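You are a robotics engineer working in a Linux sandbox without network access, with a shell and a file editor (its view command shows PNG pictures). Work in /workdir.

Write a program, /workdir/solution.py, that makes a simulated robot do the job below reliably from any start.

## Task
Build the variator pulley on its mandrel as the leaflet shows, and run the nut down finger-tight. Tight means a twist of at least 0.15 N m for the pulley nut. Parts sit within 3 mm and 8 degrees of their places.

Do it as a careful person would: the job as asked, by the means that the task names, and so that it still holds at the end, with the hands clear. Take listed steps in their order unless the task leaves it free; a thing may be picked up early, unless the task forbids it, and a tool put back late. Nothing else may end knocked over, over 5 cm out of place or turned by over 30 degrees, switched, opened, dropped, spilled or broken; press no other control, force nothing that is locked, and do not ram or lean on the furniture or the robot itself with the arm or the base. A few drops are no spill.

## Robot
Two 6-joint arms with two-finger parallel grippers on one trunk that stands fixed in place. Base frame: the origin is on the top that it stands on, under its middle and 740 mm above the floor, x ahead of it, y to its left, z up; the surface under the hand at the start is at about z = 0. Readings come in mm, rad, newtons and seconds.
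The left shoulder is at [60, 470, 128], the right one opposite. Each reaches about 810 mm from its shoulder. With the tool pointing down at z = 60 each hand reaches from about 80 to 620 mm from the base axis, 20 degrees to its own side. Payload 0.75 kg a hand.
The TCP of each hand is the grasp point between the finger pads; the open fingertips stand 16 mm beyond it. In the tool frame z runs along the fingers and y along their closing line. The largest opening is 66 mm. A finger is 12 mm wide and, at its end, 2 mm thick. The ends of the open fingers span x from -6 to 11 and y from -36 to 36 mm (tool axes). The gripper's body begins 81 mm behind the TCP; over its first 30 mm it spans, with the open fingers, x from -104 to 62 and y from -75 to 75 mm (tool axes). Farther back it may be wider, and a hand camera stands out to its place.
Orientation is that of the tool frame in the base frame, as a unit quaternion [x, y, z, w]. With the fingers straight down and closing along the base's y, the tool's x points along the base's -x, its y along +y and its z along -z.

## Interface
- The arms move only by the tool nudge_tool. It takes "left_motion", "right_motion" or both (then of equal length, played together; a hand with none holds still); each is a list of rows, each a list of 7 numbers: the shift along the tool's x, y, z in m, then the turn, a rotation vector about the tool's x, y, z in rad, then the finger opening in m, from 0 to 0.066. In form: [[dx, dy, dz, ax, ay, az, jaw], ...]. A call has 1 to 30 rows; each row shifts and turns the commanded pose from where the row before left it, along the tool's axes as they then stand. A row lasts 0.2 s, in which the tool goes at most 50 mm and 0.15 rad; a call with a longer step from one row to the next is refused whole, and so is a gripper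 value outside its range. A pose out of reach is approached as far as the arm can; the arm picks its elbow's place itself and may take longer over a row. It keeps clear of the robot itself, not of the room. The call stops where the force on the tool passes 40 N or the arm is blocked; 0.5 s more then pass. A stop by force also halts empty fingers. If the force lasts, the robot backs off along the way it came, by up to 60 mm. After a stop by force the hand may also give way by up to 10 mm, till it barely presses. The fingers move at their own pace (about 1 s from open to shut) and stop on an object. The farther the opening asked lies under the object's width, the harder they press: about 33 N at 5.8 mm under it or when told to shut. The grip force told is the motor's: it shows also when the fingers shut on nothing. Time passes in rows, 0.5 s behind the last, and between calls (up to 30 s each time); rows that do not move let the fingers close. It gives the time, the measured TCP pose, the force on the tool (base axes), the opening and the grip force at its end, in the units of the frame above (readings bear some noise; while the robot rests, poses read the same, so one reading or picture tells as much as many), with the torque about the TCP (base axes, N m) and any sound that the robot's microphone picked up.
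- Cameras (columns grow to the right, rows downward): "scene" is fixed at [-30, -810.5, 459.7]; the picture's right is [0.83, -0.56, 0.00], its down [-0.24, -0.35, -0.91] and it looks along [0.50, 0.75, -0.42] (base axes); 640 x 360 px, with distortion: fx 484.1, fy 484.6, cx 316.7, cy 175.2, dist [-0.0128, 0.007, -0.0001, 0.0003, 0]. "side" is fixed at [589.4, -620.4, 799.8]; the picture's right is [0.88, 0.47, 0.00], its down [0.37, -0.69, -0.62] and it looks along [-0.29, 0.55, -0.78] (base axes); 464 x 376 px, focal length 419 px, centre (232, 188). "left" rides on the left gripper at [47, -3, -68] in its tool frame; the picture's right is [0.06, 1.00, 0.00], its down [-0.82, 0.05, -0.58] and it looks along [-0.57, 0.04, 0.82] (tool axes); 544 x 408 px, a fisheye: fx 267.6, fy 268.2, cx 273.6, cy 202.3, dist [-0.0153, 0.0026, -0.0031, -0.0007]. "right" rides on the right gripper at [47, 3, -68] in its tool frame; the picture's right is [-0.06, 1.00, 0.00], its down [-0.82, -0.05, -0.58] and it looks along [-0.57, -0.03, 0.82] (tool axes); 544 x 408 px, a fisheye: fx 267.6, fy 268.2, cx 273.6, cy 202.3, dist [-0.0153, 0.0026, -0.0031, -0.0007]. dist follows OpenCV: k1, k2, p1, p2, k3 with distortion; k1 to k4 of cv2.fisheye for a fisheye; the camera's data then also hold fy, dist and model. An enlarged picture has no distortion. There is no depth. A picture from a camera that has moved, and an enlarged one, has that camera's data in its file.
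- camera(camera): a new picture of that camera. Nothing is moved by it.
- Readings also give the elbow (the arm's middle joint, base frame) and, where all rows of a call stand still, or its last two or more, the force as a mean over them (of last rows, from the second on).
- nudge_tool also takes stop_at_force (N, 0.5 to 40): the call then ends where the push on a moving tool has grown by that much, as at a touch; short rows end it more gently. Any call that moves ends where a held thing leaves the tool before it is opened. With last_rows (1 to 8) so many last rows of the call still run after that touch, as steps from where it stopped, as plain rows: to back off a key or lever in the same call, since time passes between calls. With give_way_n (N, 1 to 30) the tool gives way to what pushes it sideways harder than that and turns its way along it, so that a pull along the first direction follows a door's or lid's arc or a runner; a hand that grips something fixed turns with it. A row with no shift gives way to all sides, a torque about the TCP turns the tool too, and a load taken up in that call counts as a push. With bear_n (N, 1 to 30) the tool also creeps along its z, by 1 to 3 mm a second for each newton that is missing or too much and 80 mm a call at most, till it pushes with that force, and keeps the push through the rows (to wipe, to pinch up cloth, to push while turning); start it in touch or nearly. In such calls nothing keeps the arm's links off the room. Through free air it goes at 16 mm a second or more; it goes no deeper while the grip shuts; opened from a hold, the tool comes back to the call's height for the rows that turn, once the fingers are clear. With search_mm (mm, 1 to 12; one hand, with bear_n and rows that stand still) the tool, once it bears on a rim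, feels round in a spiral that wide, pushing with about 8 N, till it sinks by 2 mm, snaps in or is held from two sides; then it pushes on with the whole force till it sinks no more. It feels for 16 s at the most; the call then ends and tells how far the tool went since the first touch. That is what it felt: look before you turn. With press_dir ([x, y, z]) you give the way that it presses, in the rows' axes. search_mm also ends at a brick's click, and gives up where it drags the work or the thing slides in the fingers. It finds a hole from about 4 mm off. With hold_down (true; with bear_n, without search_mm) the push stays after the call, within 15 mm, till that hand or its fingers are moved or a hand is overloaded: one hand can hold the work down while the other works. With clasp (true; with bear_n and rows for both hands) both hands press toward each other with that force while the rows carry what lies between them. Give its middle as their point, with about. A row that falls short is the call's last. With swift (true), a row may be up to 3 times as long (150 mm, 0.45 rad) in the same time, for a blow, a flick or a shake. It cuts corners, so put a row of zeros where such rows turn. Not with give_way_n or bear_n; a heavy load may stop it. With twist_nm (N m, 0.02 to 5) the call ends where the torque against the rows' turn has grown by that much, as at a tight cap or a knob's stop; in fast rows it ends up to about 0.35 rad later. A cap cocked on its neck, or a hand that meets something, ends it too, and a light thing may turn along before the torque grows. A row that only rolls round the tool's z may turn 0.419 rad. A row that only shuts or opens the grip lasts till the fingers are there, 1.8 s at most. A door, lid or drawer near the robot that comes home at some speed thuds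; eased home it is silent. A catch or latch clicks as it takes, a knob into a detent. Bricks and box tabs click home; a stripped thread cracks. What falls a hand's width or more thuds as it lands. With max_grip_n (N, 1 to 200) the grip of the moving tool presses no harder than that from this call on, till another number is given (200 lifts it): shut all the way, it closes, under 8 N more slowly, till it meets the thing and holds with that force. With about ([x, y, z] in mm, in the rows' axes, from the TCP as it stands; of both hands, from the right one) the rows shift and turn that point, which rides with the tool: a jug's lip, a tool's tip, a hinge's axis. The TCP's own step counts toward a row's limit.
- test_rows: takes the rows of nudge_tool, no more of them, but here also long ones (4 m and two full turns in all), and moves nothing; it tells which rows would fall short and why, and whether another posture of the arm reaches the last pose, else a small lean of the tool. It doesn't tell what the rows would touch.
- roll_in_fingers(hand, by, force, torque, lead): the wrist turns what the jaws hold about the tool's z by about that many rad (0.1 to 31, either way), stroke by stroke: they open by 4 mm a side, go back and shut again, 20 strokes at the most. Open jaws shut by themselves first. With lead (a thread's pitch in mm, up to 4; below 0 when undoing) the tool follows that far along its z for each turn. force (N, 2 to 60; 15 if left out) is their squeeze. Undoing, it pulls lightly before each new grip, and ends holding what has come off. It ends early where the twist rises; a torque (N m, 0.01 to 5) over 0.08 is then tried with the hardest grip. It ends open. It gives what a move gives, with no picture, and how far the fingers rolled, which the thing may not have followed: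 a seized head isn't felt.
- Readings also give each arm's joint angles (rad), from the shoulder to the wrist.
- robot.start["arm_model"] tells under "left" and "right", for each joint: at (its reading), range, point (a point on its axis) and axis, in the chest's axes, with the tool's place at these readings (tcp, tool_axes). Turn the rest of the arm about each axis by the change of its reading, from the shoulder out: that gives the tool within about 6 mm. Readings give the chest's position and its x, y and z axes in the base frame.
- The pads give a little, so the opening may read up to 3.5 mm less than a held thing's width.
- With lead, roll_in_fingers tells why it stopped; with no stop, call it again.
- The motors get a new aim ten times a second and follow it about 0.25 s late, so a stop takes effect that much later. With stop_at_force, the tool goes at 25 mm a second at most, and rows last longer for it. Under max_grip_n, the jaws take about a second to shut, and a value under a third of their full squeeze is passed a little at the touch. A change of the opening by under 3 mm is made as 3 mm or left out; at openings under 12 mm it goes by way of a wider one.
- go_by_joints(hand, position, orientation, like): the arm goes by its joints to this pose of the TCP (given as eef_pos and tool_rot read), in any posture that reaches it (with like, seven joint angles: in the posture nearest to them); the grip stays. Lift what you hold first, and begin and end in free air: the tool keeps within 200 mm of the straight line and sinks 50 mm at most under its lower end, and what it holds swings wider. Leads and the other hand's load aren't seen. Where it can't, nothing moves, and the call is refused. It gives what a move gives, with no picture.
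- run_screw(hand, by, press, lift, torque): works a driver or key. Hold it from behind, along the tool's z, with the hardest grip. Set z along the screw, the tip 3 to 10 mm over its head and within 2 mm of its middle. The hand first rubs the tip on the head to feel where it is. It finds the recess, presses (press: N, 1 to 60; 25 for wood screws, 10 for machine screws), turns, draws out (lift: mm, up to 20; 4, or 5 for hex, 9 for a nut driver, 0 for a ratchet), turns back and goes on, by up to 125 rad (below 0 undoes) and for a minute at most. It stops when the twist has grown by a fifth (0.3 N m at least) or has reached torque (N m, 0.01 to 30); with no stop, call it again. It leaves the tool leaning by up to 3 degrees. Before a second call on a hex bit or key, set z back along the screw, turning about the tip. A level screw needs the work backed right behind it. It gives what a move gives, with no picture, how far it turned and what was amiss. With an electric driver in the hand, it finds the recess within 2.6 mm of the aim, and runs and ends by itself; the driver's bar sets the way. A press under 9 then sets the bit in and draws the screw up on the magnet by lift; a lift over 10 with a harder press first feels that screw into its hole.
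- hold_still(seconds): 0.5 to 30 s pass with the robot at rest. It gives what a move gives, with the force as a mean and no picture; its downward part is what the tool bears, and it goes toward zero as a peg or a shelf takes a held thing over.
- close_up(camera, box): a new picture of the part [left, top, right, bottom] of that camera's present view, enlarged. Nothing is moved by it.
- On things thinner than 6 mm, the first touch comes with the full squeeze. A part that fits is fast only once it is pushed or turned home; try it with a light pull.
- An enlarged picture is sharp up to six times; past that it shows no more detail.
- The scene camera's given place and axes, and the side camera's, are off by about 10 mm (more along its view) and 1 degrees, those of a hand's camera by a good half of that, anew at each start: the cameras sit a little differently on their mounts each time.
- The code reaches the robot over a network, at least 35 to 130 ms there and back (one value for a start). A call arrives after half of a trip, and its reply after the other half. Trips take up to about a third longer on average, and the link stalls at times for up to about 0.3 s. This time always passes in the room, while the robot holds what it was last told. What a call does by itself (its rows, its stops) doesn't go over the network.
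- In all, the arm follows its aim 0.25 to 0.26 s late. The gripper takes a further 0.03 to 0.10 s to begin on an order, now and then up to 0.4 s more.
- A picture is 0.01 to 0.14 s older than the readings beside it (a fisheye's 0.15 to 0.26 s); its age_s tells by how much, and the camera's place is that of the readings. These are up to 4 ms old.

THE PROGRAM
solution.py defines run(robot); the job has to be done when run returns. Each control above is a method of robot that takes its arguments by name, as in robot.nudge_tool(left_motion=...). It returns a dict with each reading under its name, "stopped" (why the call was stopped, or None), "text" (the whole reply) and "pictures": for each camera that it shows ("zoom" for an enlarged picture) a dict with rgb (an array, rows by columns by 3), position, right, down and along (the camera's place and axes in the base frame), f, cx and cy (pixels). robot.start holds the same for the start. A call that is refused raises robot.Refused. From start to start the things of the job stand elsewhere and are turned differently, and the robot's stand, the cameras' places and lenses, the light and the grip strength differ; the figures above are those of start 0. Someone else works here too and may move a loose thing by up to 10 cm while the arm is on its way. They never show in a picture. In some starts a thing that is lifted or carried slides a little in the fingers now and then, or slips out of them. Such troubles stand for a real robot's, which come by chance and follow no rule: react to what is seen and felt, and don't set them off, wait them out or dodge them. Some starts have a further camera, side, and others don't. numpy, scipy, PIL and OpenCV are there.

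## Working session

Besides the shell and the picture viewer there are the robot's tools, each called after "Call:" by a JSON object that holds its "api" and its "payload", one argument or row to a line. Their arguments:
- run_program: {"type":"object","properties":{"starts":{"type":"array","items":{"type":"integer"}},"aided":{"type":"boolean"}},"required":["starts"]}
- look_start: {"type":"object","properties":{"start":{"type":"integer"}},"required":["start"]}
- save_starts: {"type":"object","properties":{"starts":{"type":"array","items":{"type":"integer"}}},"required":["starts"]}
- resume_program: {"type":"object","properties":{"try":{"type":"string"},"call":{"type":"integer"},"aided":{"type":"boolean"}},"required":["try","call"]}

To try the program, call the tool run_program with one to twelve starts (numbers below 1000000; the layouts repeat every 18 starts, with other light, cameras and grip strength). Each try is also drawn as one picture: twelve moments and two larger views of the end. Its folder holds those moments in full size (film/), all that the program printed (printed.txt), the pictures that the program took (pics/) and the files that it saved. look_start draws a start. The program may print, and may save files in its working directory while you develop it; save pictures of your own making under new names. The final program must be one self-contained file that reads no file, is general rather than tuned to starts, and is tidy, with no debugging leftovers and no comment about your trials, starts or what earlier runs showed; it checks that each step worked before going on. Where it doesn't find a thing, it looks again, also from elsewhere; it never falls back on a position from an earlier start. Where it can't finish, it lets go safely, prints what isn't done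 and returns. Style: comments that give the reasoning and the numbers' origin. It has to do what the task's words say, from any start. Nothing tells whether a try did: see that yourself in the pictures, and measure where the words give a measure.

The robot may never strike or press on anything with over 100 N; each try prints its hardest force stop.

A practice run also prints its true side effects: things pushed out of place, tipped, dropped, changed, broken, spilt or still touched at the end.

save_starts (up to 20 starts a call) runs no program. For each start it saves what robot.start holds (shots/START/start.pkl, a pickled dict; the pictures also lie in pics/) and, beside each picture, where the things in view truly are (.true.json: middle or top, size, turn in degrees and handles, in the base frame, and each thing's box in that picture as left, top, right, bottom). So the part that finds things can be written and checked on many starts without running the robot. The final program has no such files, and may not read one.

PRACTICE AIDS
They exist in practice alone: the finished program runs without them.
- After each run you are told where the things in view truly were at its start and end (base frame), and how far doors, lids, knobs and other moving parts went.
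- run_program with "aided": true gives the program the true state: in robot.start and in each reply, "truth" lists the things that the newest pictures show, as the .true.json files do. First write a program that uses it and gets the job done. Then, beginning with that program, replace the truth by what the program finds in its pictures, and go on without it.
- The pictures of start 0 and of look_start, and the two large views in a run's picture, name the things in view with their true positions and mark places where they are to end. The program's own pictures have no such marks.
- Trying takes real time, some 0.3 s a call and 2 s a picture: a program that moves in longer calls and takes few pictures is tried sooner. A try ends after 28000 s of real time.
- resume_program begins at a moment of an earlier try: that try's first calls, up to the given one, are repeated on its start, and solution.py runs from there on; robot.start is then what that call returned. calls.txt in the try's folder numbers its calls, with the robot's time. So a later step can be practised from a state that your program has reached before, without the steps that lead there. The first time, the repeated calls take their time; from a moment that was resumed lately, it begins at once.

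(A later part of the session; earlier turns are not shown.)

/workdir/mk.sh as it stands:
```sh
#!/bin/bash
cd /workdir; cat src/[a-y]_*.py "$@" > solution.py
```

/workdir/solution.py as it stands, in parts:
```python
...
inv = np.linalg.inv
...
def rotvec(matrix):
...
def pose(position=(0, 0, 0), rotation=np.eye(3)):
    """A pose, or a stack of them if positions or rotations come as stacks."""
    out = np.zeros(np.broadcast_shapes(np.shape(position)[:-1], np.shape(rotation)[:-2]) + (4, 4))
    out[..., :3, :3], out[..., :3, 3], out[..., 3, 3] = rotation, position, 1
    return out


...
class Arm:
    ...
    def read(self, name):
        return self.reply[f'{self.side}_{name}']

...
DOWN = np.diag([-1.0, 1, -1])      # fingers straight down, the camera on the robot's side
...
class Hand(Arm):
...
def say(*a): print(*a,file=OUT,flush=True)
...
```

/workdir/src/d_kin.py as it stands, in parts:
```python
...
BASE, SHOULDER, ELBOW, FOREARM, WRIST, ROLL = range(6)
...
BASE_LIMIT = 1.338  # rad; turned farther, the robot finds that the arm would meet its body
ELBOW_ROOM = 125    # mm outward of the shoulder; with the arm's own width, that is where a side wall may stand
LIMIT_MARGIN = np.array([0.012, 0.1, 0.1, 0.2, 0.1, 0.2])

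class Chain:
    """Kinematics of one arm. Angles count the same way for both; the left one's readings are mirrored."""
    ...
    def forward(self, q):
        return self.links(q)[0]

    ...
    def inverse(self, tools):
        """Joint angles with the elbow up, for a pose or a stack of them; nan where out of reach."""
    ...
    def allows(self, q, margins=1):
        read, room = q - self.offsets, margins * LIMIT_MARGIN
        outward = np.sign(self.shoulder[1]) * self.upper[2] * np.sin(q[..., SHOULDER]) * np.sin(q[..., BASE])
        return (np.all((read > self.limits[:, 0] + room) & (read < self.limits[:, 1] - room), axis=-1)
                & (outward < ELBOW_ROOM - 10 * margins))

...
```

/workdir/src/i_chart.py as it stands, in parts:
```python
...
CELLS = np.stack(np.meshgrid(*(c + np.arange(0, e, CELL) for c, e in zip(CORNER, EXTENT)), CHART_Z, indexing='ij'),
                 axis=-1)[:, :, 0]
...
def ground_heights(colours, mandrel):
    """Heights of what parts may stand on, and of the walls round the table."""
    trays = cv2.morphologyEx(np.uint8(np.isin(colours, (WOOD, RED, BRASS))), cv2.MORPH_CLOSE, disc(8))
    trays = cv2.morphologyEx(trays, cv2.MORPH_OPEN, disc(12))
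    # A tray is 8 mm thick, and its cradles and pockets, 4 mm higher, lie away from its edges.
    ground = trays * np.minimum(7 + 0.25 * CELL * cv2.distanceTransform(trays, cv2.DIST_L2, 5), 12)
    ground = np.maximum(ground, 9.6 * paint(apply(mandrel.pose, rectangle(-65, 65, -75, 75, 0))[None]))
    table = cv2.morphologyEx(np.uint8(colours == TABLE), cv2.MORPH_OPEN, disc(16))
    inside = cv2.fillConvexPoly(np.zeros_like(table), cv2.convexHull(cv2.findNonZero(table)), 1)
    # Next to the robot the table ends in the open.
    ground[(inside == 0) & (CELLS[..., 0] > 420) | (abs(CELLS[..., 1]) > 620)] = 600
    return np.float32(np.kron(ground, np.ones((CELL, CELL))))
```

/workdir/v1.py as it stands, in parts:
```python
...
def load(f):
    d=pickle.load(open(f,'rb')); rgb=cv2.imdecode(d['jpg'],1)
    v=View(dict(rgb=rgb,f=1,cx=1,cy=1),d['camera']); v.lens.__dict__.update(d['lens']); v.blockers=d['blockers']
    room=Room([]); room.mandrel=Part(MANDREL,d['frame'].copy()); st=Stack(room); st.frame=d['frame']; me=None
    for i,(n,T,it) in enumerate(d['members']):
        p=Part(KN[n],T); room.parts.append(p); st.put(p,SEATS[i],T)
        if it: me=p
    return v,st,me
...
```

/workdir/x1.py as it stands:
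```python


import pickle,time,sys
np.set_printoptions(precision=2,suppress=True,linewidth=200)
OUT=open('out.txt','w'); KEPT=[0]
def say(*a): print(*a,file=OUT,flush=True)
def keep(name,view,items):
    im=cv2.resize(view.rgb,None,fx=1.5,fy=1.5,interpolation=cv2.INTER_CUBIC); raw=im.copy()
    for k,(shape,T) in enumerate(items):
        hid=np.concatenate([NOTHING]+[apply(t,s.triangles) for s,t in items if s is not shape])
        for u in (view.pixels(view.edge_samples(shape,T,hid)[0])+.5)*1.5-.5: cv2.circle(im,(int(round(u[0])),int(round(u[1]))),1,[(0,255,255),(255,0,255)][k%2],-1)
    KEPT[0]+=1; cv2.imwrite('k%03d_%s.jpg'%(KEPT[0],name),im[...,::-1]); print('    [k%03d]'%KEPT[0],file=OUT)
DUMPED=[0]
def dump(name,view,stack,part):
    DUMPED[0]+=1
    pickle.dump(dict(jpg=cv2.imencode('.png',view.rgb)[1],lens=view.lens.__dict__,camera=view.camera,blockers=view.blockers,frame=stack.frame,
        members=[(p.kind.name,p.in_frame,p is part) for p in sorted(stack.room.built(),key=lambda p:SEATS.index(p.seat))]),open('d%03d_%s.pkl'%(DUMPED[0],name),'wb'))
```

```bash
cd /workdir && export OMP_NUM_THREADS=1; cat > t.py <<'EOF'
from p1 import *
for s in range(18):
    st=pickle.load(open(f'shots/{s}/start.pkl','rb'))
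    print(s,{k:np.round(v['position']).tolist() for k,v in st['pictures'].items() if k in('scene','side')},Chain(st,'left').shoulder,Chain(st,'right').shoulder, np.round(Chain(st,'right').limits,2).tolist() if s==0 else '')
print(np.array(st['arm_model']['right']['range']))
EOF
python t.py; ls shots/7/pics
```

```text
0 {'scene': [-30.0, -810.0, 460.0], 'side': [589.0, -620.0, 800.0]} [ 60.1 470.  128.1] [  60.1 -470.   128.1] [[-1.34, 1.34], [-1.82, 1.22], [0.03, 3.11], [-3.05, 3.05], [-1.83, 2.2], [-3.05, 3.05]]
1 {'scene': [15.0, -271.0, 1046.0], 'side': [-148.0, -781.0, 552.0]} [ 60.1 470.1 127.8] [  60.1 -469.9  127.8] 
2 {'scene': [611.0, 87.0, 1029.0], 'side': [10.0, -79.0, 1028.0]} [ 60.  469.8 127.9] [  60.  -470.2  127.9] 
3 {'scene': [-286.0, -485.0, 722.0], 'side': [515.0, -619.0, 721.0]} [ 60. 470. 128.] [  60. -470.  128.] 
4 {'scene': [-355.0, -454.0, 780.0], 'side': [399.0, -812.0, 342.0]} [ 60.1 469.9 127.8] [  60.1 -470.1  127.8] 
5 {'scene': [16.0, -65.0, 1102.0], 'side': [-270.0, -494.0, 760.0]} [ 60.  469.8 128.1] [  60.  -470.2  128.1] 
6 {'scene': [-60.0, 182.0, 1056.0], 'side': [-351.0, -433.0, 632.0]} [ 60.1 470.  128.2] [  60.1 -470.   128.2] 
7 {'scene': [-144.0, 1.0, 1044.0], 'side': [-349.0, -430.0, 688.0]} [ 60.  470.  127.9] [  60.  -470.   127.9] 
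8 {'scene': [-260.0, -644.0, 726.0], 'side': [459.0, -851.0, 503.0]} [ 59.9 469.8 128. ] [  59.9 -470.2  128. ] 
9 {'scene': [559.0, -473.0, 720.0], 'side': [-308.0, -579.0, 944.0]} [ 59.9 469.9 127.9] [  59.9 -470.1  127.9] 
10 {'scene': [-286.0, -614.0, 556.0], 'side': [374.0, -741.0, 429.0]} [ 60.  469.9 128. ] [  60.  -470.1  128. ] 
11 {'scene': [-133.0, -443.0, 808.0], 'side': [116.0, -808.0, 399.0]} [ 59.9 470.  128. ] [  59.9 -470.   128. ] 
12 {'scene': [-31.0, -156.0, 1052.0], 'side': [-535.0, -642.0, 981.0]} [ 60.1 469.9 128.1] [  60.1 -470.1  128.1] 
13 {'scene': [95.0, -832.0, 346.0], 'side': [158.0, -950.0, 963.0]} [ 59.9 470.  127.8] [  59.9 -470.   127.8] 
14 {'scene': [-150.0, -435.0, 874.0], 'side': [539.0, -540.0, 861.0]} [ 60. 470. 128.] [  60. -470.  128.] 
15 {'scene': [-253.0, -466.0, 764.0], 'side': [535.0, -542.0, 763.0]} [ 59.9 470.2 127.9] [  59.9 -469.8  127.9] 
16 {'scene': [-272.0, -474.0, 654.0], 'side': [574.0, -599.0, 654.0]} [ 60. 470. 128.] [  60. -470.  128.] 
17 {'scene': [-261.0, -656.0, 740.0], 'side': [234.0, -917.0, 409.0]} [ 60.1 469.9 127.9] [  60.1 -470.1  127.9] 
[[-3.05  3.05]
 [-1.82  1.22]
 [ 0.    0.  ]
 [ 0.03  3.11]
 [-3.05  3.05]
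 [-1.83  2.2 ]
 [-3.05  3.05]]
000_left.json
000_left.png
000_left.true.json
000_right.json
000_right.png
000_right.true.json
000_scene.json
000_scene.png
000_scene.true.json
000_side.json
000_side.png
000_side.true.json
```

Call:
{"api": "look_start", "payload": {
  "start": 7
}}

```text
t: 0.0
left_eef_pos: [323.5, 140.2, 255.3]
left_tool_rot: [0.002, 1.0, 0.006, -0.005]
left_contact_force: [-0.4, -0.7, 0.3]
left_wrist_torque: [-0.02, -0.01, -0.01]
left_grip_width: 66.0
left_finger_force: 0.1
left_joint angles: [0.897, 0.243, 0.0, 1.161, 0.002, 1.756, 0.892]
left_elbow: [141.2, 369.1, 404.8]
right_eef_pos: [275.6, -85.3, 277.5]
right_tool_rot: [-0.002, 1.0, -0.006, -0.003]
right_contact_force: [-0.4, 1.3, -0.2]
right_wrist_torque: [-0.02, 0.02, -0.01]
right_grip_width: 66.0
right_finger_force: 0.0
right_joint angles: [1.059, 0.34, 0.0, 0.939, 0.0, 1.876, 1.056]
right_elbow: [135.9, -334.1, 391.0]
chest position: [0.0, -0.0, 127.9]
chest axes: [[1.0, 0.0, 0.0], [0.0, 1.0, 0.0], [0.0, 0.0, 1.0]]
pictures: runs/021_start7/pics/000_scene.png, runs/021_start7/pics/000_right.png, runs/021_start7/pics/000_left.png, runs/021_start7/pics/000_side.png
```

View /workdir/runs/021_start7/pics/000_scene.png

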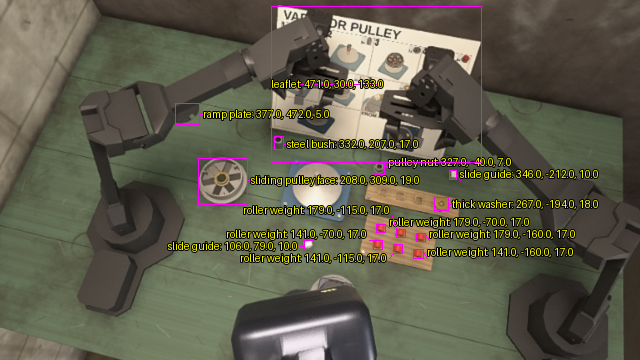

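View /workdir/runs/021_start7/pics/000_side.png

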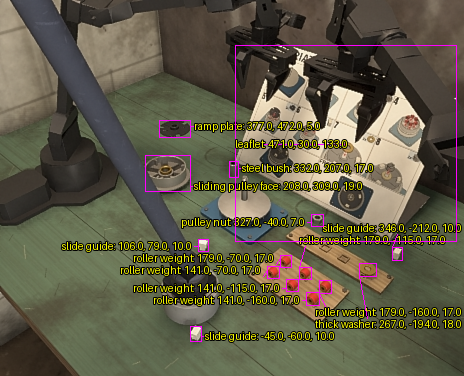

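```bash
cd /workdir && export OMP_NUM_THREADS=1; python - <<'EOF'
def sub(f,a,b,n=1):
    s=open(f).read(); assert s.count(a)>=1,(f,a); open(f,'w').write(s.replace(a,b,n))
f='src/d_kin.py'
sub(f,"ELBOW_ROOM = 125    # mm outward of the shoulder; with the arm's own width, that is where a side wall may stand\n","ELBOW_LIMIT = 595   # in y; a wall runs along the table's left end, an arm's width beyond that\n")
sub(f,"outward = np.sign(self.shoulder[1]) * self.upper[2] * np.sin(q[..., SHOULDER]) * np.sin(q[..., BASE])","elbow = self.shoulder[1] + self.upper[2] * np.sin(q[..., SHOULDER]) * np.sin(q[..., BASE])")
sub(f,"& (outward < ELBOW_ROOM - 10 * margins))","& (elbow < ELBOW_LIMIT - 10 * margins))")
sub('src/i_chart.py',"(abs(CELLS[..., 1]) > 620)","(CELLS[..., 1] > 620)")
EOF
cat > e.py <<'EOF'


def run(robot):
    h=Hand(robot,'right'); c=h.chain
    print('hand',c.hand,c.upper,c.lower)
    def test(T):
        r=inv(h.command)@T
        try: t=robot.test_rows(right_motion=[np.r_[r[:3,3]/1000,rotvec(r),.03].tolist()])['text']
        except robot.Refused as e: t='REF '+str(e)
        return t.replace('\n',' ')[:420]
    for p in [(-45,-60,40),(60,-100,40),(60,-200,200),(100,-60,40)]:
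        T=pose(p,DOWN); print(p,np.round(c.inverse(T),2),test(T))
    for q in ([1.45,.0,1.2,0,1.5,0],[1.45,-.8,1.2,0,1.5,0],[1.45,.5,1.2,0,1.0,0],[1.9,.3,1.2,0,1.5,0],[1.9,-.5,1.2,0,1.5,0],[-1.6,.3,1.2,0,1.5,0],[2.6,.3,1.2,0,1.5,0]):
        T=c.forward(np.array(q)); print(q,np.round(T[:3,3]),test(T))
EOF
./mk.sh e.py; python - <<'EOF'
s=open('/workdir/solution.py').read()
open('/workdir/solution.py','w').write(s+"\ndef say(*a): pass\n")
EOF
(python p1.py 1 3 7 10 12 > v/p1.txt 2>&1 &)
```

```text
(no output)
```

Call:
{"api": "run_program", "payload": {
  "starts": [7]
}}

```text
start 7: the program ran to its end; ended at 2 s after 12 calls; force stops 0; side effects: none; picture: runs/022_start7/film.png
truly, at the start (base frame, mm): steel bush middle [332.0, 207.0, 17.0], turned -57.0 degrees; sliding pulley face middle [208.0, 309.0, 19.0], turned 175.0 degrees; ramp plate middle [377.0, 472.0, 5.0], turned 92.0 degrees; roller weight middle [141.0, -70.0, 17.0], turned -90.0 degrees; roller weight middle [141.0, -115.0, 17.0], turned -90.0 degrees; roller weight middle [141.0, -160.0, 17.0], turned -90.0 degrees; roller weight middle [179.0, -70.0, 17.0], turned -90.0 degrees; roller weight middle [179.0, -115.0, 17.0], turned -90.0 degrees; roller weight middle [179.0, -160.0, 17.0], turned -90.0 degrees; slide guide middle [106.0, 79.0, 10.0], turned 28.0 degrees; slide guide middle [346.0, -212.0, 10.0], turned 96.0 degrees; slide guide middle [-45.0, -60.0, 10.0], turned 108.0 degrees; thick washer middle [267.0, -194.0, 18.0], turned -90.0 degrees; pulley nut middle [327.0, -40.0, 7.0], turned -60.0 degrees; leaflet middle [471.0, 30.0, 133.0], turned -89.0 degrees
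truly, at the end (base frame, mm): steel bush middle [332.0, 207.0, 17.0], turned -57.0 degrees; sliding pulley face middle [208.0, 309.0, 19.0], turned 175.0 degrees; ramp plate middle [377.0, 472.0, 5.0], turned 92.0 degrees; roller weight middle [141.0, -70.0, 17.0], turned -90.0 degrees; roller weight middle [141.0, -115.0, 17.0], turned -90.0 degrees; roller weight middle [141.0, -160.0, 17.0], turned -90.0 degrees; roller weight middle [179.0, -70.0, 17.0], turned -90.0 degrees; roller weight middle [179.0, -115.0, 17.0], turned -90.0 degrees; roller weight middle [179.0, -160.0, 17.0], turned -90.0 degrees; slide guide middle [106.0, 79.0, 10.0], turned 28.0 degrees; slide guide middle [346.0, -212.0, 10.0], turned 96.0 degrees; slide guide middle [-45.0, -60.0, 10.0], turned 108.0 degrees; thick washer middle [267.0, -194.0, 18.0], turned -90.0 degrees; pulley nut middle [327.0, -40.0, 7.0], turned -60.0 degrees; leaflet middle [471.0, 30.0, 133.0], turned -89.0 degrees
0 mm and 0.0 rad; no clear posture reaches the last pose from here; it does with the tool turned by [0.0, 0.524, 0.0] rad about the base axes)
(60, -200, 200) [ 1.57 -0.29  1.97  0.    1.46  1.57] right hand would fall short: row 1 (row 1: the arm would meet the robot's body; short by 86.0 mm and 0.0 rad; no clear posture reaches the last pose from here; it does with the tool turned by [0.0, 0.524, 0.0] rad about the base axes)
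(100, -60, 40) [1.47 0.33 1.77 0.   1.04 1.47] right hand would fall short: row 1 (row 1: the arm would meet the robot's body; short by 94.0 mm and 0.0 rad; no clear posture reaches the last pose from here; it does with the tool turned by [0.0, 0.524, 0.0] rad about the base axes)
[1.45, 0.0, 1.2, 0, 1.5, 0] [111. -49. 356.] right hand would fall short: row 1 (row 1: the arm would meet the robot's body; short by 60.0 mm and 0.489 rad; no clear posture reaches the last pose from here; it does with the tool turned by [0.035, 0.227, 0.105] rad about the base axes)
[1.45, -0.8, 1.2, 0, 1.5, 0] [  76. -339.  591.] right hand would fall short: row 1 (row 1: the arm would meet the robot's body; short by 68.0 mm and 0.279 rad; no clear posture reaches the last pose from here; it does with the tool turned by [-0.017, -0.087, -0.244] rad about the base axes)
[1.45, 0.5, 1.2, 0, 1.0, 0] [130. 105. 143.] right hand would fall short: row 1 (row 1: the arm would meet the robot's body; short by 109.0 mm and 0.593 rad; no clear posture reaches the last pose from here; it does with the tool turned by [0.052, 0.471, 0.227] rad about the base axes)
[1.9, 0.3, 1.2, 0, 1.5, 0] [-93. -22. 220.] right hand would fall short: row 1 (row 1: the arm would meet the robot's body; short by 256.0 mm and 1.292 rad; no clear posture reaches the last pose from here)
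[1.9, -0.5, 1.2, 0, 1.5, 0] [ -25. -221.  532.] right hand would fall short: row 1 (row 1: the arm would meet the robot's body; short by 218.0 mm and 1.082 rad; no clear posture reaches the last pose from here; it does with the tool turned by [0.105, -0.297, -0.419] rad about the base axes)
[-1.6, 0.3, 1.2, 0, 1.5, 0] [  46. -943.  220.] right hand would fall short: row 1 (row 1: the arm would meet the robot's body; short by 323.0 mm and 0.593 rad; no clear posture reaches the last pose from here)
[2.6, 0.3, 1.2, 0, 1.5, 0] [-345. -226.  220.] right hand would fall short: row 1 (row 1: the arm would meet the robot's body; short by 502.0 mm and 2.042 rad; no clear posture reaches the last pose from here)
```

```bash
cd /workdir && head -3 runs/022_start7/printed.txt | cut -c1-500; sleep 100; cat v/p1.txt | sed 's/roller: //g; s/.*plate:/plate:/' | cut -c1-420; ./mk.sh x1.py
```

```text
hand 199.8180172056564 [ 59.53144154   0.         299.97844414] 300.0380975809572
(-45, -60, 40) [1.82 0.36 1.72 0.   1.06 1.82] right hand would fall short: row 1 (row 1: the arm would meet the robot's body; short by 246.0 mm and 0.0 rad; no clear posture reaches the last pose from here)
(60, -100, 40) [1.57 0.21 1.95 0.   0.97 1.57] right hand would fall short: row 1 (row 1: the arm would meet the robot's body; short by 133.0 mm and 0.0 rad; no clear posture reaches the last pose from here; it does with the tool turned by [0.0, 0.524, 0.0] rad about the base axes)
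plate: r2[18>18]  guide: r0[0>0]  guide: r1[10>10]  guide: INF  washer: r0[4>4]  nut: l5[10>10](200,50) r0[8>8]
plate: l2[18>18]  guide: r2[10>10]  guide: r7[10>10](200,-50) l2[20>20]  guide: INF  washer: r1[12>12]  nut: l4[16>16]
plate: l0[0>0]  guide: INF  guide: r5[0>0](220,-20) l0[0>0]  guide: INF  washer: r2[20>20]  nut: l0[8>8]
plate: l0[0>0]  guide: l1[0>0]  guide: r4[0>0](220,-20) l0[0>0]  guide: INF  washer: r4[20>20]  nut: l0[8>8]
plate: l0[0>0]  guide: r2[20>20]  guide: l3[20>20]  guide: INF  washer: r1[12>12]  nut: l0[0>0]
```

Call:
{"api": "run_program", "payload": {
  "starts": [8,9,10,11,12,13]
}}

```text
start 8: the program ran to its end; ended at 1248 s after 706 calls; force stops 0; side effects: none; picture: runs/023_start8/film.png
truly, at the start (base frame, mm): steel bush middle [179.0, 185.0, 17.0], turned 17.0 degrees; sliding pulley face middle [231.0, 80.0, 19.0], turned 115.0 degrees; ramp plate middle [386.0, 239.0, 5.0], turned -132.0 degrees; roller weight middle [191.0, -270.0, 17.0], turned -90.0 degrees; roller weight middle [191.0, -315.0, 17.0], turned -90.0 degrees; roller weight middle [191.0, -360.0, 17.0], turned -90.0 degrees; roller weight middle [229.0, -270.0, 17.0], turned -90.0 degrees; roller weight middle [229.0, -315.0, 17.0], turned -90.0 degrees; roller weight middle [229.0, -360.0, 17.0], turned -90.0 degrees; slide guide middle [356.0, 63.0, 10.0], turned 114.0 degrees; slide guide middle [206.0, -35.0, 10.0], turned -58.0 degrees; slide guide middle [296.0, -199.0, 10.0], turned -26.0 degrees; thick washer middle [317.0, -394.0, 18.0], turned -90.0 degrees; pulley nut middle [174.0, -99.0, 7.0], turned -86.0 degrees; leaflet middle [493.0, -75.0, 133.0], turned -89.0 degrees
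truly, at the end (base frame, mm): steel bush middle [290.0, -110.0, 61.0], turned 16.0 degrees; sliding pulley face middle [290.0, -110.0, 63.0], turned 121.0 degrees; ramp plate middle [290.0, -111.0, 82.0], turned 120.0 degrees; roller weight middle [303.0, -132.0, 67.0], turned -59.0 degrees; roller weight middle [316.0, -110.0, 67.0], turned -179.0 degrees; roller weight middle [264.0, -110.0, 67.0], turned 1.0 degrees; roller weight middle [302.0, -88.0, 67.0], turned -119.0 degrees; roller weight middle [277.0, -88.0, 67.0], turned -59.0 degrees; roller weight middle [276.0, -133.0, 67.0], turned -119.0 degrees; slide guide middle [257.0, -92.0, 80.0], turned 150.0 degrees; slide guide middle [290.0, -147.0, 80.0], turned -90.0 degrees; slide guide middle [322.0, -92.0, 80.0], turned 30.0 degrees; thick washer middle [290.0, -110.0, 89.0], turned -58.0 degrees; pulley nut middle [290.0, -110.0, 97.0], turned -167.0 degrees
nut: the fingers missed it
The pulley is built, and the nut is down and tight with about 0.30 N m.

start 9: the program ran to its end; ended at 1381 s after 851 calls; force stops 0; side effects: none; picture: runs/023_start9/film.png
truly, at the start (base frame, mm): steel bush middle [291.0, 364.0, 17.0], turned -120.0 degrees; sliding pulley face middle [253.0, 140.0, 19.0], turned 79.0 degrees; ramp plate middle [432.0, 345.0, 5.0], turned 18.0 degrees; roller weight middle [291.0, -120.0, 17.0], turned -90.0 degrees; roller weight middle [296.0, -165.0, 17.0], turned -89.0 degrees; roller weight middle [295.0, -210.0, 17.0], turned -90.0 degrees; roller weight middle [329.0, -120.0, 17.0], turned -90.0 degrees; roller weight middle [329.0, -165.0, 17.0], turned -90.0 degrees; roller weight middle [329.0, -210.0, 17.0], turned -90.0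 degrees; slide guide middle [466.0, -152.0, 10.0], turned 33.0 degrees; slide guide middle [421.0, 139.0, 6.0], turned 83.0 degrees; slide guide middle [283.0, 51.0, 10.0], turned -62.0 degrees; thick washer middle [410.0, -186.0, 13.0], turned -89.0 degrees; pulley nut middle [481.0, -59.0, 7.0], turned 53.0 degrees; leaflet middle [627.0, 2.0, 133.0], turned -91.0 degrees
truly, at the end (base frame, mm): steel bush middle [390.0, 40.0, 61.0], turned -132.0 degrees; sliding pulley face middle [389.0, 40.0, 63.0], turned 124.0 degrees; ramp plate middle [390.0, 40.0, 82.0], turned 3.0 degrees; roller weight middle [404.0, 19.0, 67.0], turned -56.0 degrees; roller weight middle [401.0, 63.0, 67.0], turned -116.0 degrees; roller weight middle [363.0, 39.0, 67.0], turned 4.0 degrees; roller weight middle [415.0, 42.0, 67.0], turned 4.0 degrees; roller weight middle [375.0, 62.0, 67.0], turned -56.0 degrees; roller weight middle [377.0, 17.0, 67.0], turned -116.0 degrees; slide guide middle [421.0, 61.0, 80.0], turned 34.0 degrees; slide guide middle [357.0, 56.0, 80.0], turned 154.0 degrees; slide guide middle [392.0, 3.0, 80.0], turned -87.0 degrees; thick washer middle [390.0, 40.0, 89.0], turned -153.0 degrees; pulley nut middle [390.0, 40.0, 97.0], turned 61.0 degrees
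ramp plate: it stuck 4 mm above its seat
ramp plate: it is not as it was
slide guide: it stuck 6 mm above its seat
The pulley is built, and the nut is down and tight with about 0.30 N m.

start 10: the program ran to its end; ended at 913 s after 539 calls; force stops 0; side effects: none; picture: runs/023_start10/film.png
truly, at the start (base frame, mm): steel bush middle [141.0, 44.0, 17.0], turned -116.0 degrees; sliding pulley face middle [211.0, 287.0, 19.0], turned 23.0 degrees; ramp plate middle [224.0, 496.0, 5.0], turned 143.0 degrees; roller weight middle [143.0, -70.0, 17.0], turned -89.0 degrees; roller weight middle [141.0, -115.0, 17.0], turned -90.0 degrees; roller weight middle [141.0, -160.0, 17.0], turned -90.0 degrees; roller weight middle [179.0, -70.0, 17.0], turned -90.0 degrees; roller weight middle [179.0, -115.0, 17.0], turned -90.0 degrees; roller weight middle [179.0, -160.0, 17.0], turned -90.0 degrees; slide guide middle [295.0, -290.0, 10.0], turned 61.0 degrees; slide guide middle [109.0, 5.0, 10.0], turned -174.0 degrees; slide guide middle [336.0, 130.0, 10.0], turned 162.0 degrees; thick washer middle [271.0, -171.0, 10.0], turned -97.0 degrees; pulley nut middle [330.0, -36.0, 7.0], turned 128.0 degrees; leaflet middle [484.0, 90.0, 133.0], turned -90.0 degrees
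truly, at the end (base frame, mm): steel bush middle [240.0, 90.0, 61.0], turned -55.0 degrees; sliding pulley face middle [240.0, 90.0, 63.0], turned 4.0 degrees; ramp plate middle [240.0, 90.0, 82.0], turned 123.0 degrees; roller weight middle [228.0, 67.0, 67.0], turned -116.0 degrees; roller weight middle [214.0, 88.0, 67.0], turned -176.0 degrees; roller weight middle [251.0, 114.0, 67.0], turned -116.0 degrees; roller weight middle [255.0, 69.0, 67.0], turned -56.0 degrees; roller weight middle [266.0, 92.0, 67.0], turned 4.0 degrees; roller weight middle [226.0, 112.0, 67.0], turned -56.0 degrees; slide guide middle [271.0, 111.0, 80.0], turned 34.0 degrees; slide guide middle [109.0, 5.0, 10.0], turned -174.0 degrees; slide guide middle [243.0, 53.0, 80.0], turned -86.0 degrees; thick washer middle [271.0, -171.0, 10.0], turned -97.0 degrees; pulley nut middle [330.0, -36.0, 7.0], turned 128.0 degrees
steel bush: it is not as it was
slide guide: no grip on it is within reach
slide guide: no grip on it is within reach
slide guide: no grip on it is within reach
slide guide: no grip on it is within reach
slide guide: no grip on it is within reach
slide guide: no grip on it is within reach
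slide guide: no grip on it is within reach
slide guide: no grip on it is within reach
Not done: the slide guide could not be built in. Still to do: 1 x slide guide, 1 x washer, 1 x nut, tightening the nut.

start 11: the program ran to its end; ended at 1209 s after 690 calls; force stops 0; side effects: none; picture: runs/023_start11/film.png
truly, at the start (base frame, mm): steel bush middle [215.0, 68.0, 17.0], turned -33.0 degrees; sliding pulley face middle [146.0, 242.0, 19.0], turned 131.0 degrees; ramp plate middle [437.0, 218.0, 5.0], turned -114.0 degrees; roller weight middle [291.0, -220.0, 17.0], turned -90.0 degrees; roller weight middle [291.0, -265.0, 17.0], turned -90.0 degrees; roller weight middle [291.0, -310.0, 17.0], turned -90.0 degrees; roller weight middle [329.0, -220.0, 17.0], turned -90.0 degrees; roller weight middle [329.0, -265.0, 17.0], turned -90.0 degrees; roller weight middle [321.0, -310.0, 17.0], turned -89.0 degrees; slide guide middle [367.0, 78.0, 10.0], turned -138.0 degrees; slide guide middle [294.0, 109.0, 10.0], turned -81.0 degrees; slide guide middle [272.0, -55.0, 10.0], turned 42.0 degrees; thick washer middle [420.0, -279.0, 12.0], turned -102.0 degrees; pulley nut middle [442.0, 54.0, 7.0], turned 70.0 degrees; leaflet middle [636.0, -101.0, 133.0], turned -91.0 degrees
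truly, at the end (base frame, mm): steel bush middle [390.0, -60.0, 61.0], turned -61.0 degrees; sliding pulley face middle [390.0, -60.0, 63.0], turned 123.0 degrees; ramp plate middle [390.0, -60.0, 82.0], turned -118.0 degrees; roller weight middle [405.0, -81.0, 67.0], turned 123.0 degrees; roller weight middle [402.0, -37.0, 67.0], turned -117.0 degrees; roller weight middle [364.0, -61.0, 67.0], turned -177.0 degrees; roller weight middle [416.0, -58.0, 67.0], turned -177.0 degrees; roller weight middle [376.0, -38.0, 67.0], turned -57.0 degrees; roller weight middle [378.0, -83.0, 67.0], turned -117.0 degrees; slide guide middle [357.0, -43.0, 80.0], turned 152.0 degrees; slide guide middle [421.0, -40.0, 80.0], turned 33.0 degrees; slide guide middle [392.0, -97.0, 80.0], turned -87.0 degrees; thick washer middle [390.0, -60.0, 89.0], turned -162.0 degrees; pulley nut middle [390.0, -60.0, 97.0], turned 15.0 degrees
nut: the fingers missed it
The pulley is built, and the nut is down and tight with about 0.32 N m.

start 12: the program ran to its end; ended at 1076 s after 601 calls; force stops 0; side effects: none; picture: runs/023_start12/film.png
truly, at the start (base frame, mm): steel bush middle [45.0, 324.0, 17.0], turned 5.0 degrees; sliding pulley face middle [169.0, 254.0, 19.0], turned 74.0 degrees; ramp plate middle [344.0, 382.0, 5.0], turned 153.0 degrees; roller weight middle [191.0, -120.0, 17.0], turned -90.0 degrees; roller weight middle [192.0, -165.0, 17.0], turned -87.0 degrees; roller weight middle [199.0, -210.0, 17.0], turned -94.0 degrees; roller weight middle [223.0, -120.0, 17.0], turned -88.0 degrees; roller weight middle [229.0, -165.0, 17.0], turned -90.0 degrees; roller weight middle [229.0, -210.0, 17.0], turned -90.0 degrees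; slide guide middle [130.0, 70.0, 10.0], turned 46.0 degrees; slide guide middle [367.0, 57.0, 6.0], turned 118.0 degrees; slide guide middle [378.0, -58.0, 10.0], turned -128.0 degrees; thick washer middle [316.0, -244.0, 18.0], turned -89.0 degrees; pulley nut middle [310.0, 228.0, 7.0], turned 124.0 degrees; leaflet middle [504.0, -53.0, 133.0], turned -90.0 degrees
truly, at the end (base frame, mm): steel bush middle [290.0, 40.0, 61.0], turned -110.0 degrees; sliding pulley face middle [290.0, 39.0, 63.0], turned 118.0 degrees; ramp plate middle [290.0, 40.0, 82.0], turned 118.0 degrees; roller weight middle [302.0, 16.0, 67.0], turned -62.0 degrees; roller weight middle [264.0, 41.0, 67.0], turned 178.0 degrees; roller weight middle [279.0, 63.0, 67.0], turned -62.0 degrees; roller weight middle [316.0, 39.0, 67.0], turned 178.0 degrees; roller weight middle [304.0, 61.0, 67.0], turned -122.0 degrees; roller weight middle [277.0, 17.0, 67.0], turned -122.0 degrees; slide guide middle [323.0, 57.0, 80.0], turned 28.0 degrees; slide guide middle [367.0, 57.0, 6.0], turned 118.0 degrees; slide guide middle [289.0, 3.0, 80.0], turned -92.0 degrees; thick washer middle [316.0, -244.0, 18.0], turned -89.0 degrees; pulley nut middle [310.0, 228.0, 7.0], turned 124.0 degrees
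steel bush: the left hand was stopped: stopped in row 4 (left hand): the held thing left the tool; the commanded pose is now the measured one
slide guide: no grip on it is within reach
slide guide: no grip on it is within reach
slide guide: no grip on it is within reach
slide guide: no grip on it is within reach
slide guide: no grip on it is within reach
slide guide: no grip on it is within reach
slide guide: no grip on it is within reach
slide guide: no grip on it is within reach
Not done: the slide guide could not be built in. Still to do: 1 x slide guide, 1 x washer, 1 x nut, tightening the nut.

start 13: the program ran to its end; ended at 1213 s after 734 calls; force stops 0; side effects: none; picture: runs/023_start13/film.png
truly, at the start (base frame, mm): steel bush middle [223.0, 274.0, 17.0], turned 21.0 degrees; sliding pulley face middle [124.0, 134.0, 19.0], turned 93.0 degrees; ramp plate middle [322.0, 274.0, 5.0], turned -42.0 degrees; roller weight middle [191.0, -220.0, 17.0], turned -90.0 degrees; roller weight middle [191.0, -265.0, 17.0], turned -90.0 degrees; roller weight middle [191.0, -310.0, 17.0], turned -90.0 degrees; roller weight middle [229.0, -220.0, 17.0], turned -90.0 degrees; roller weight middle [229.0, -265.0, 17.0], turned -90.0 degrees; roller weight middle [229.0, -310.0, 17.0], turned -90.0 degrees; slide guide middle [383.0, -166.0, 10.0], turned -148.0 degrees; slide guide middle [372.0, -239.0, 10.0], turned 110.0 degrees; slide guide middle [492.0, -277.0, 10.0], turned 58.0 degrees; thick washer middle [311.0, -277.0, 12.0], turned -101.0 degrees; pulley nut middle [80.0, -41.0, 7.0], turned 164.0 degrees; leaflet middle [527.0, -19.0, 133.0], turned -86.0 degrees
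truly, at the end (base frame, mm): steel bush middle [290.0, -60.0, 61.0], turned 11.0 degrees; sliding pulley face middle [289.0, -60.0, 63.0], turned 116.0 degrees; ramp plate middle [290.0, -60.0, 82.0], turned -125.0 degrees; roller weight middle [301.0, -84.0, 67.0], turned -64.0 degrees; roller weight middle [315.0, -62.0, 67.0], turned 176.0 degrees; roller weight middle [304.0, -39.0, 67.0], turned -124.0 degrees; roller weight middle [278.0, -37.0, 67.0], turned -64.0 degrees; roller weight middle [264.0, -58.0, 67.0], turned 176.0 degrees; roller weight middle [275.0, -82.0, 67.0], turned -124.0 degrees; slide guide middle [324.0, -44.0, 80.0], turned 25.0 degrees; slide guide middle [286.0, -97.0, 80.0], turned -95.0 degrees; slide guide middle [259.0, -39.0, 80.0], turned 145.0 degrees; thick washer middle [290.0, -59.0, 89.0], turned -126.0 degrees; pulley nut middle [290.0, -60.0, 97.0], turned -54.0 degrees
slide guide: it stuck 9 mm above its seat
slide guide: it stuck 9 mm above its seat
The pulley is built, and the nut is down and tight with about 0.32 N m.
```

```bash
cd /workdir && grep -v "creep\|sink\|\[k\|stack" runs/023_start8/out.txt | sed -n '/SEATED nut/,$p' | cut -c1-200; for s in 9 11 13; do grep -A12 "TWIST\|nut grip.*" runs/023_start$s/out.txt | grep "TWIST"; done;  grep -B8 "SETBACK" runs/023_start11/out.txt | cut -c1-200
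```

```text
  SEATED nut 0.8 161 1.0 0.5 [-0.14 -0.83  0.63 -0.39 -0.3   0.57]
  NUT 0.8 162 7.2 [-0.03 -0.51  7.54] [ 0.9  -0.26  0.63]
  nut grip 18.0 32.8 [-0.07 -0.41 -0.58]
  turn 240 -120  [-0.4   0.58  2.97] 18.0 [7.6, 9.6, 1.9] [-0.28, 0.29, 0.01]
  NUT 0.79 157 6.71 [-0.06 -0.46  6.81] [ 0.88 -0.06 -0.01]
  nut grip 18.0 33.5 [-0.66 -0.32 -1.14]
  turn 240 -120  [-0.38 -0.44  2.88] 18.0 [3.3, 4.7, -3.4] [0.17, -0.14, 0.02]
  NUT 0.81 166 5.98 [-0.04 -0.48  5.84] [ 0.84 -0.26  0.07]
  nut grip 18.0 33.1 [-1.2   0.22 -2.04]
  turn 240 -120  [-0.01 -1.13  3.21] 18.0 [3.9, 5.9, -0.8] [0.22, -0.12, 0.08]
  NUT 0.79 158 5.01 [-0.04 -0.47  5.02] [ 0.76 -0.44 -1.39]
  nut grip 18.0 32.2 [-0.43 -0.25 -0.78]
  turn 240 -120  [-0.21 -0.44  0.39] 18.0 [4.9, 8.1, -5.4] [0.21, -0.17, 0.04]
  NUT 0.79 157 4.19 [-0.08 -0.52  3.9 ] [ 0.94 -0.41 -0.98]
  nut grip 18.0 33.0 [-0.07 -0.29 -1.8 ]
  turn 240 -120  [-0.39  0.42  0.12] 18.0 [7.1, 11.3, -5.8] [0.26, -0.08, 0.03]
  NUT 0.8 161 3.07 [-0.08 -0.45  3.31] [ 0.86 -0.2  -0.34]
  nut grip 18.0 33.3 [ 0.06 -0.38 -1.14]
  turn 240 -120  [-0.47  0.62  0.41] 18.0 [7.3, 10.7, -1.7] [-0.16, 0.2, 0.04]
  NUT 0.82 167 2.48 [-0.12 -0.37  2.5 ] [ 0.85 -0.32 -0.17]
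  nut grip 18.0 33.2 [-0.21 -0.22 -1.99]
  turn 240 -120  [-0.27 -0.07  0.09] 18.0 [5.3, 8.3, -2.1] [0.21, -0.07, 0.04]
  NUT 0.82 167 1.67 [-0.12 -0.37  1.75] [ 0.78 -0.27 -0.61]
  nut grip 18.0 32.9 [-0.02 -0.15 -0.96]
  turn 240 -120  [ 0.03 -0.17  0.07] 18.0 [5.5, 8.0, -6.9] [0.26, -0.18, 0.02]
  NUT 0.8 162 0.92 [-0.1  -0.38  0.87] [ 0.71 -0.54 -0.61]
  nut grip 18.0 32.8 [ 0.6  -0.69 -0.2 ]
  turn 120 119  [-1.35 -0.45  0.33] 18.0 [1.5, 3.4, -10.4] [0.12, -0.09, 0.04]
  NUT 0.8 160 0.46 [-0.1  -0.37  0.38] [ 0.84 -0.53 -0.36]
  nut grip 18.0 33.3 [-0.23 -0.42 -0.54]
  turn 120 120  [-0.05 -0.25 -0.07] 18.0 [4.0, 5.0, -7.1] [0.08, 0.15, 0.13]
  NUT 0.79 158 0.0 [-0.12 -0.37 -0.16] [ 0.95 -0.54 -0.76]
  nut grip 18.0 33.7 [ 0.26 -0.42  0.35]
  turn 120 11 stopped in row 4 (right hand): the torque grew by the amount asked; th [-5.31 -0.47  0.42] 18.0 [-0.4, 0.1, -0.5] [0.19, 0.08, -0.16]
  NUT 0.81 162 -0.16 [ 0.01 -0.31  0.18] [ 1.07 -0.52  1.26]
  nut grip 22.8 32.7 [-0.34  0.93 -2.41]
SETBACK the fingers missed it
  NUT 0.84 176 0.18 [ 0.06 -0.58  0.37] [-0.43 -1.02 -0.26]
  nut grip 18.0 33.2 [ 0.54 -0.5  -0.85]
  turn 4 3  [ 0.36 -0.5  -0.13] 18.0 [0.6, -0.6, 4.4] [0.02, 0.12, 0.17]
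  turn 8 6  [ 0.24 -0.66  0.16] 18.0 [6.7, 8.5, -2.6] [-0.22, 0.22, 0.21]
  turn 12 10  [ 0.27 -0.78 -0.08] 18.0 [-6.0, -9.7, -0.9] [0.26, -0.22, 0.25]
  turn 16 14  [ 0.14 -0.84  0.06] 18.0 [-5.3, -11.7, -0.6] [0.3, -0.19, 0.29]
  turn 20 17  [ 0.05 -0.78  0.1 ] 18.0 [-5.4, -10.8, -1.3] [0.26, -0.18, 0.4]
  TWIST 0.3 0.04 0.31
DONE 0.3 0.31
  TWIST 0.3 0.03 0.78
  TWIST 0.32 0.05 0.17
  TWIST 0.32 0.05 0.0
   creep 9.7 0.75
   creep 4.8 0.56
   creep 1.7 0.63
   sink 0.7 [-0.01  0.67  3.61] [8.6, 10.8, 1.3]
   sink -0.8 [-0.03  0.2   1.6 ] [9.4, 10.7, 1.9]
   sink -2.3 [0.29 0.55 1.17] [9.5, 11.2, 1.9]
   sink -3.8 [-0.18 -0.12 -3.13] [0.2, 0.4, 4.3]
  nut grip 22.9 32.9 [-0.22 -0.56 -3.73]
SETBACK the fingers missed it
```

```bash
cd /workdir && grep -B26 "SETBACK it stuck" runs/023_start9/out.txt | grep -v "\[k" | cut -c1-150; echo =========; grep -B22 "SETBACK it stuck" runs/023_start13/out.txt | grep -v "\[k" | cut -c1-150
```

```text
deliver left True [390.35  46.64  77.27] lean 6
  stack 0.67 123 [-0.27 -0.25 -0.06] [ 0.28  0.22 -0.07]
  hold 0.57 104 [ 0.09  0.01  0.33  0.43 -0.05  3.56] 22.4
   creep 13.8 4.07
   creep 5.2 0.94
   creep -0.5 1.76
   creep 9.7 1.19
   creep 3.1 1.30
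   creep 2.9 1.28
   creep 2.0 0.84
   creep -1.3 0.61
   sink 20.2 [-0.06  0.27 19.58] [-2.9, 2.2, -0.9]
   sink 15.2 [ 0.45 -0.03 14.72] [0.6, -1.6, 2.2]
   sink 10.2 [0.09 0.37 8.33] [2.5, -2.8, 1.5]
   sink 5.2 [-0.02 -0.95  5.71] [2.0, -2.6, 4.6]
   sink 0.2 [-0.08 -0.71  4.67] [3.5, -6.0, 12.8]
   wiggle [-0.3  -0.63  4.8 ] [-6.3, 8.4, 1.3]
   sink -0.2 [-0.3  -0.63  4.8 ] [-6.3, 7.5, 1.5]
   sink -3.0 [-0.2  -0.74  4.71] [-0.3, -1.1, 10.1]
   wiggle [-0.03 -0.59  4.83] [-8.1, 10.5, 0.6]
   sink -0.2 [ 0.12 -0.73  4.7 ] [4.5, -5.8, 12.2]
   wiggle [ 0.04 -0.64  4.93] [-8.8, 9.7, -0.1]
   sink -0.1 [ 0.15 -0.72  4.49] [4.4, -4.6, 12.4]
SETBACK it stuck 4 mm above its seat
--
  stack 0.66 96 [-0.6  -0.36 -0.39] [ 0.24 -0.03 -0.12]
  hold 0.66 51 [-0.61  0.37  3.75 -1.64 -0.79 -0.84] 15.1
   creep 28.3 2.46
   creep 12.4 1.57
   creep 3.6 0.84
   creep 1.0 0.88
   creep 11.3 1.29
   creep 4.8 0.13
   creep 2.8 0.94
   creep -3.7 0.83
   creep 11.8 1.52
   creep 6.7 1.37
   creep -0.4 2.52
   sink 9.1 [-0.08  0.84  9.78] [0.5, -1.7, 4.4]
   sink 4.1 [-0.25  0.89  7.25] [1.3, -2.2, 7.6]
   sink -0.9 [0.05 0.64 6.74] [3.4, -3.6, 12.7]
   wiggle [-0.63  1.5   7.09] [-8.2, 9.5, 0.4]
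   sink 2.1 [-0.53  1.14  6.94] [-7.6, 10.6, 1.5]
   sink -2.9 [0.09 0.15 6.15] [3.5, -4.5, 11.6]
   wiggle [-0.31  0.93  6.78] [-8.1, 9.7, 1.8]
   sink 1.8 [-0.35  0.61  6.73] [-5.7, 7.8, 4.0]
   sink -3.0 [ 0.52 -0.75  5.97] [3.1, -3.4, 13.6]
   wiggle [-0.11  0.13  6.37] [-9.0, 10.0, 1.2]
   sink 1.4 [ 0.35 -0.69  5.99] [3.1, -3.9, 9.6]
SETBACK it stuck 6 mm above its seat
=========
   creep 1.0 0.68
   sink 0.0 [-0.   -0.27  1.72] [0.4, 0.4, 4.1]
   sink -1.5 [-0.04 -0.22 -0.1 ] [0.7, -0.2, 3.7]
  grip 9.8 33.0 [ 0.07 -0.2  -0.59]
  hold 0.84 90 [-0.6  -0.3   0.28  0.62 -0.3  -0.48] 9.8
deliver right True [315.27 -41.82  70.19] lean 1
  stack 0.75 138 [-0.16  0.89 -0.33] [-0.63  0.14  0.39]
  hold 0.7 59 [ 2.04  0.19  0.94 -0.33  3.85  0.74] 9.8
   creep 32.1 0.47
   creep 14.1 1.01
   creep 6.5 0.78
   creep 2.0 0.30
   sink 11.5 [ 1.36  1.   13.7 ] [5.5, 7.5, 11.5]
   wiggle [-1.01  1.78 10.19] [-1.6, -0.9, 2.0]
   sink 5.2 [-0.47  1.93  9.35] [3.7, 6.5, 12.8]
   wiggle [-0.17  1.34  9.86] [-3.1, -4.1, 3.0]
   sink 4.9 [-0.04  1.72  9.32] [2.2, 4.4, 11.5]
   wiggle [-0.05  1.41  9.45] [-3.8, -7.1, 4.2]
   sink 4.5 [-0.04  1.29  9.28] [1.5, 2.9, 9.1]
SETBACK it stuck 9 mm above its seat
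--
  grip 15.1 32.8 [-0.57  0.47 -0.48]
  hold 0.69 63 [-1.38 -0.73  1.5   0.85 -1.52 -0.41] 15.1
deliver right True [314.98 -40.72  69.86] lean 2
  stack 0.69 154 [ 0.28 -0.18  0.36] [-0.8  -0.28 -2.89]
  hold 0.69 61 [ 0.12  0.   -0.24  0.26 -0.04  0.27] 15.1
   creep 29.7 1.82
   creep 12.7 1.15
   creep 6.2 0.30
   creep 0.4 0.70
   sink 9.9 [ 0.29  0.42 11.42] [1.1, 1.4, 4.6]
   sink 4.9 [1.43 1.03 9.95] [3.8, 5.2, 12.6]
   wiggle [ 1.41  0.84 10.2 ] [-3.0, -5.3, 4.2]
   sink 5.2 [1.46 0.86 9.95] [1.7, 1.0, 8.6]
   wiggle [ 1.71  0.62 10.01] [-3.8, -6.4, 2.8]
   sink 5.0 [1.57 0.44 9.96] [0.8, 0.8, 6.1]
   sink 0.0 [1.7  0.84 9.59] [3.2, 3.1, 17.6]
   wiggle [ 1.67  1.11 10.35] [-6.1, -9.0, 0.4]
   sink 5.4 [ 1.69  1.02 10.29] [2.7, 1.8, 6.6]
   sink 0.4 [1.84 1.53 9.44] [2.7, 2.3, 15.2]
SETBACK it stuck 9 mm above its seat
```

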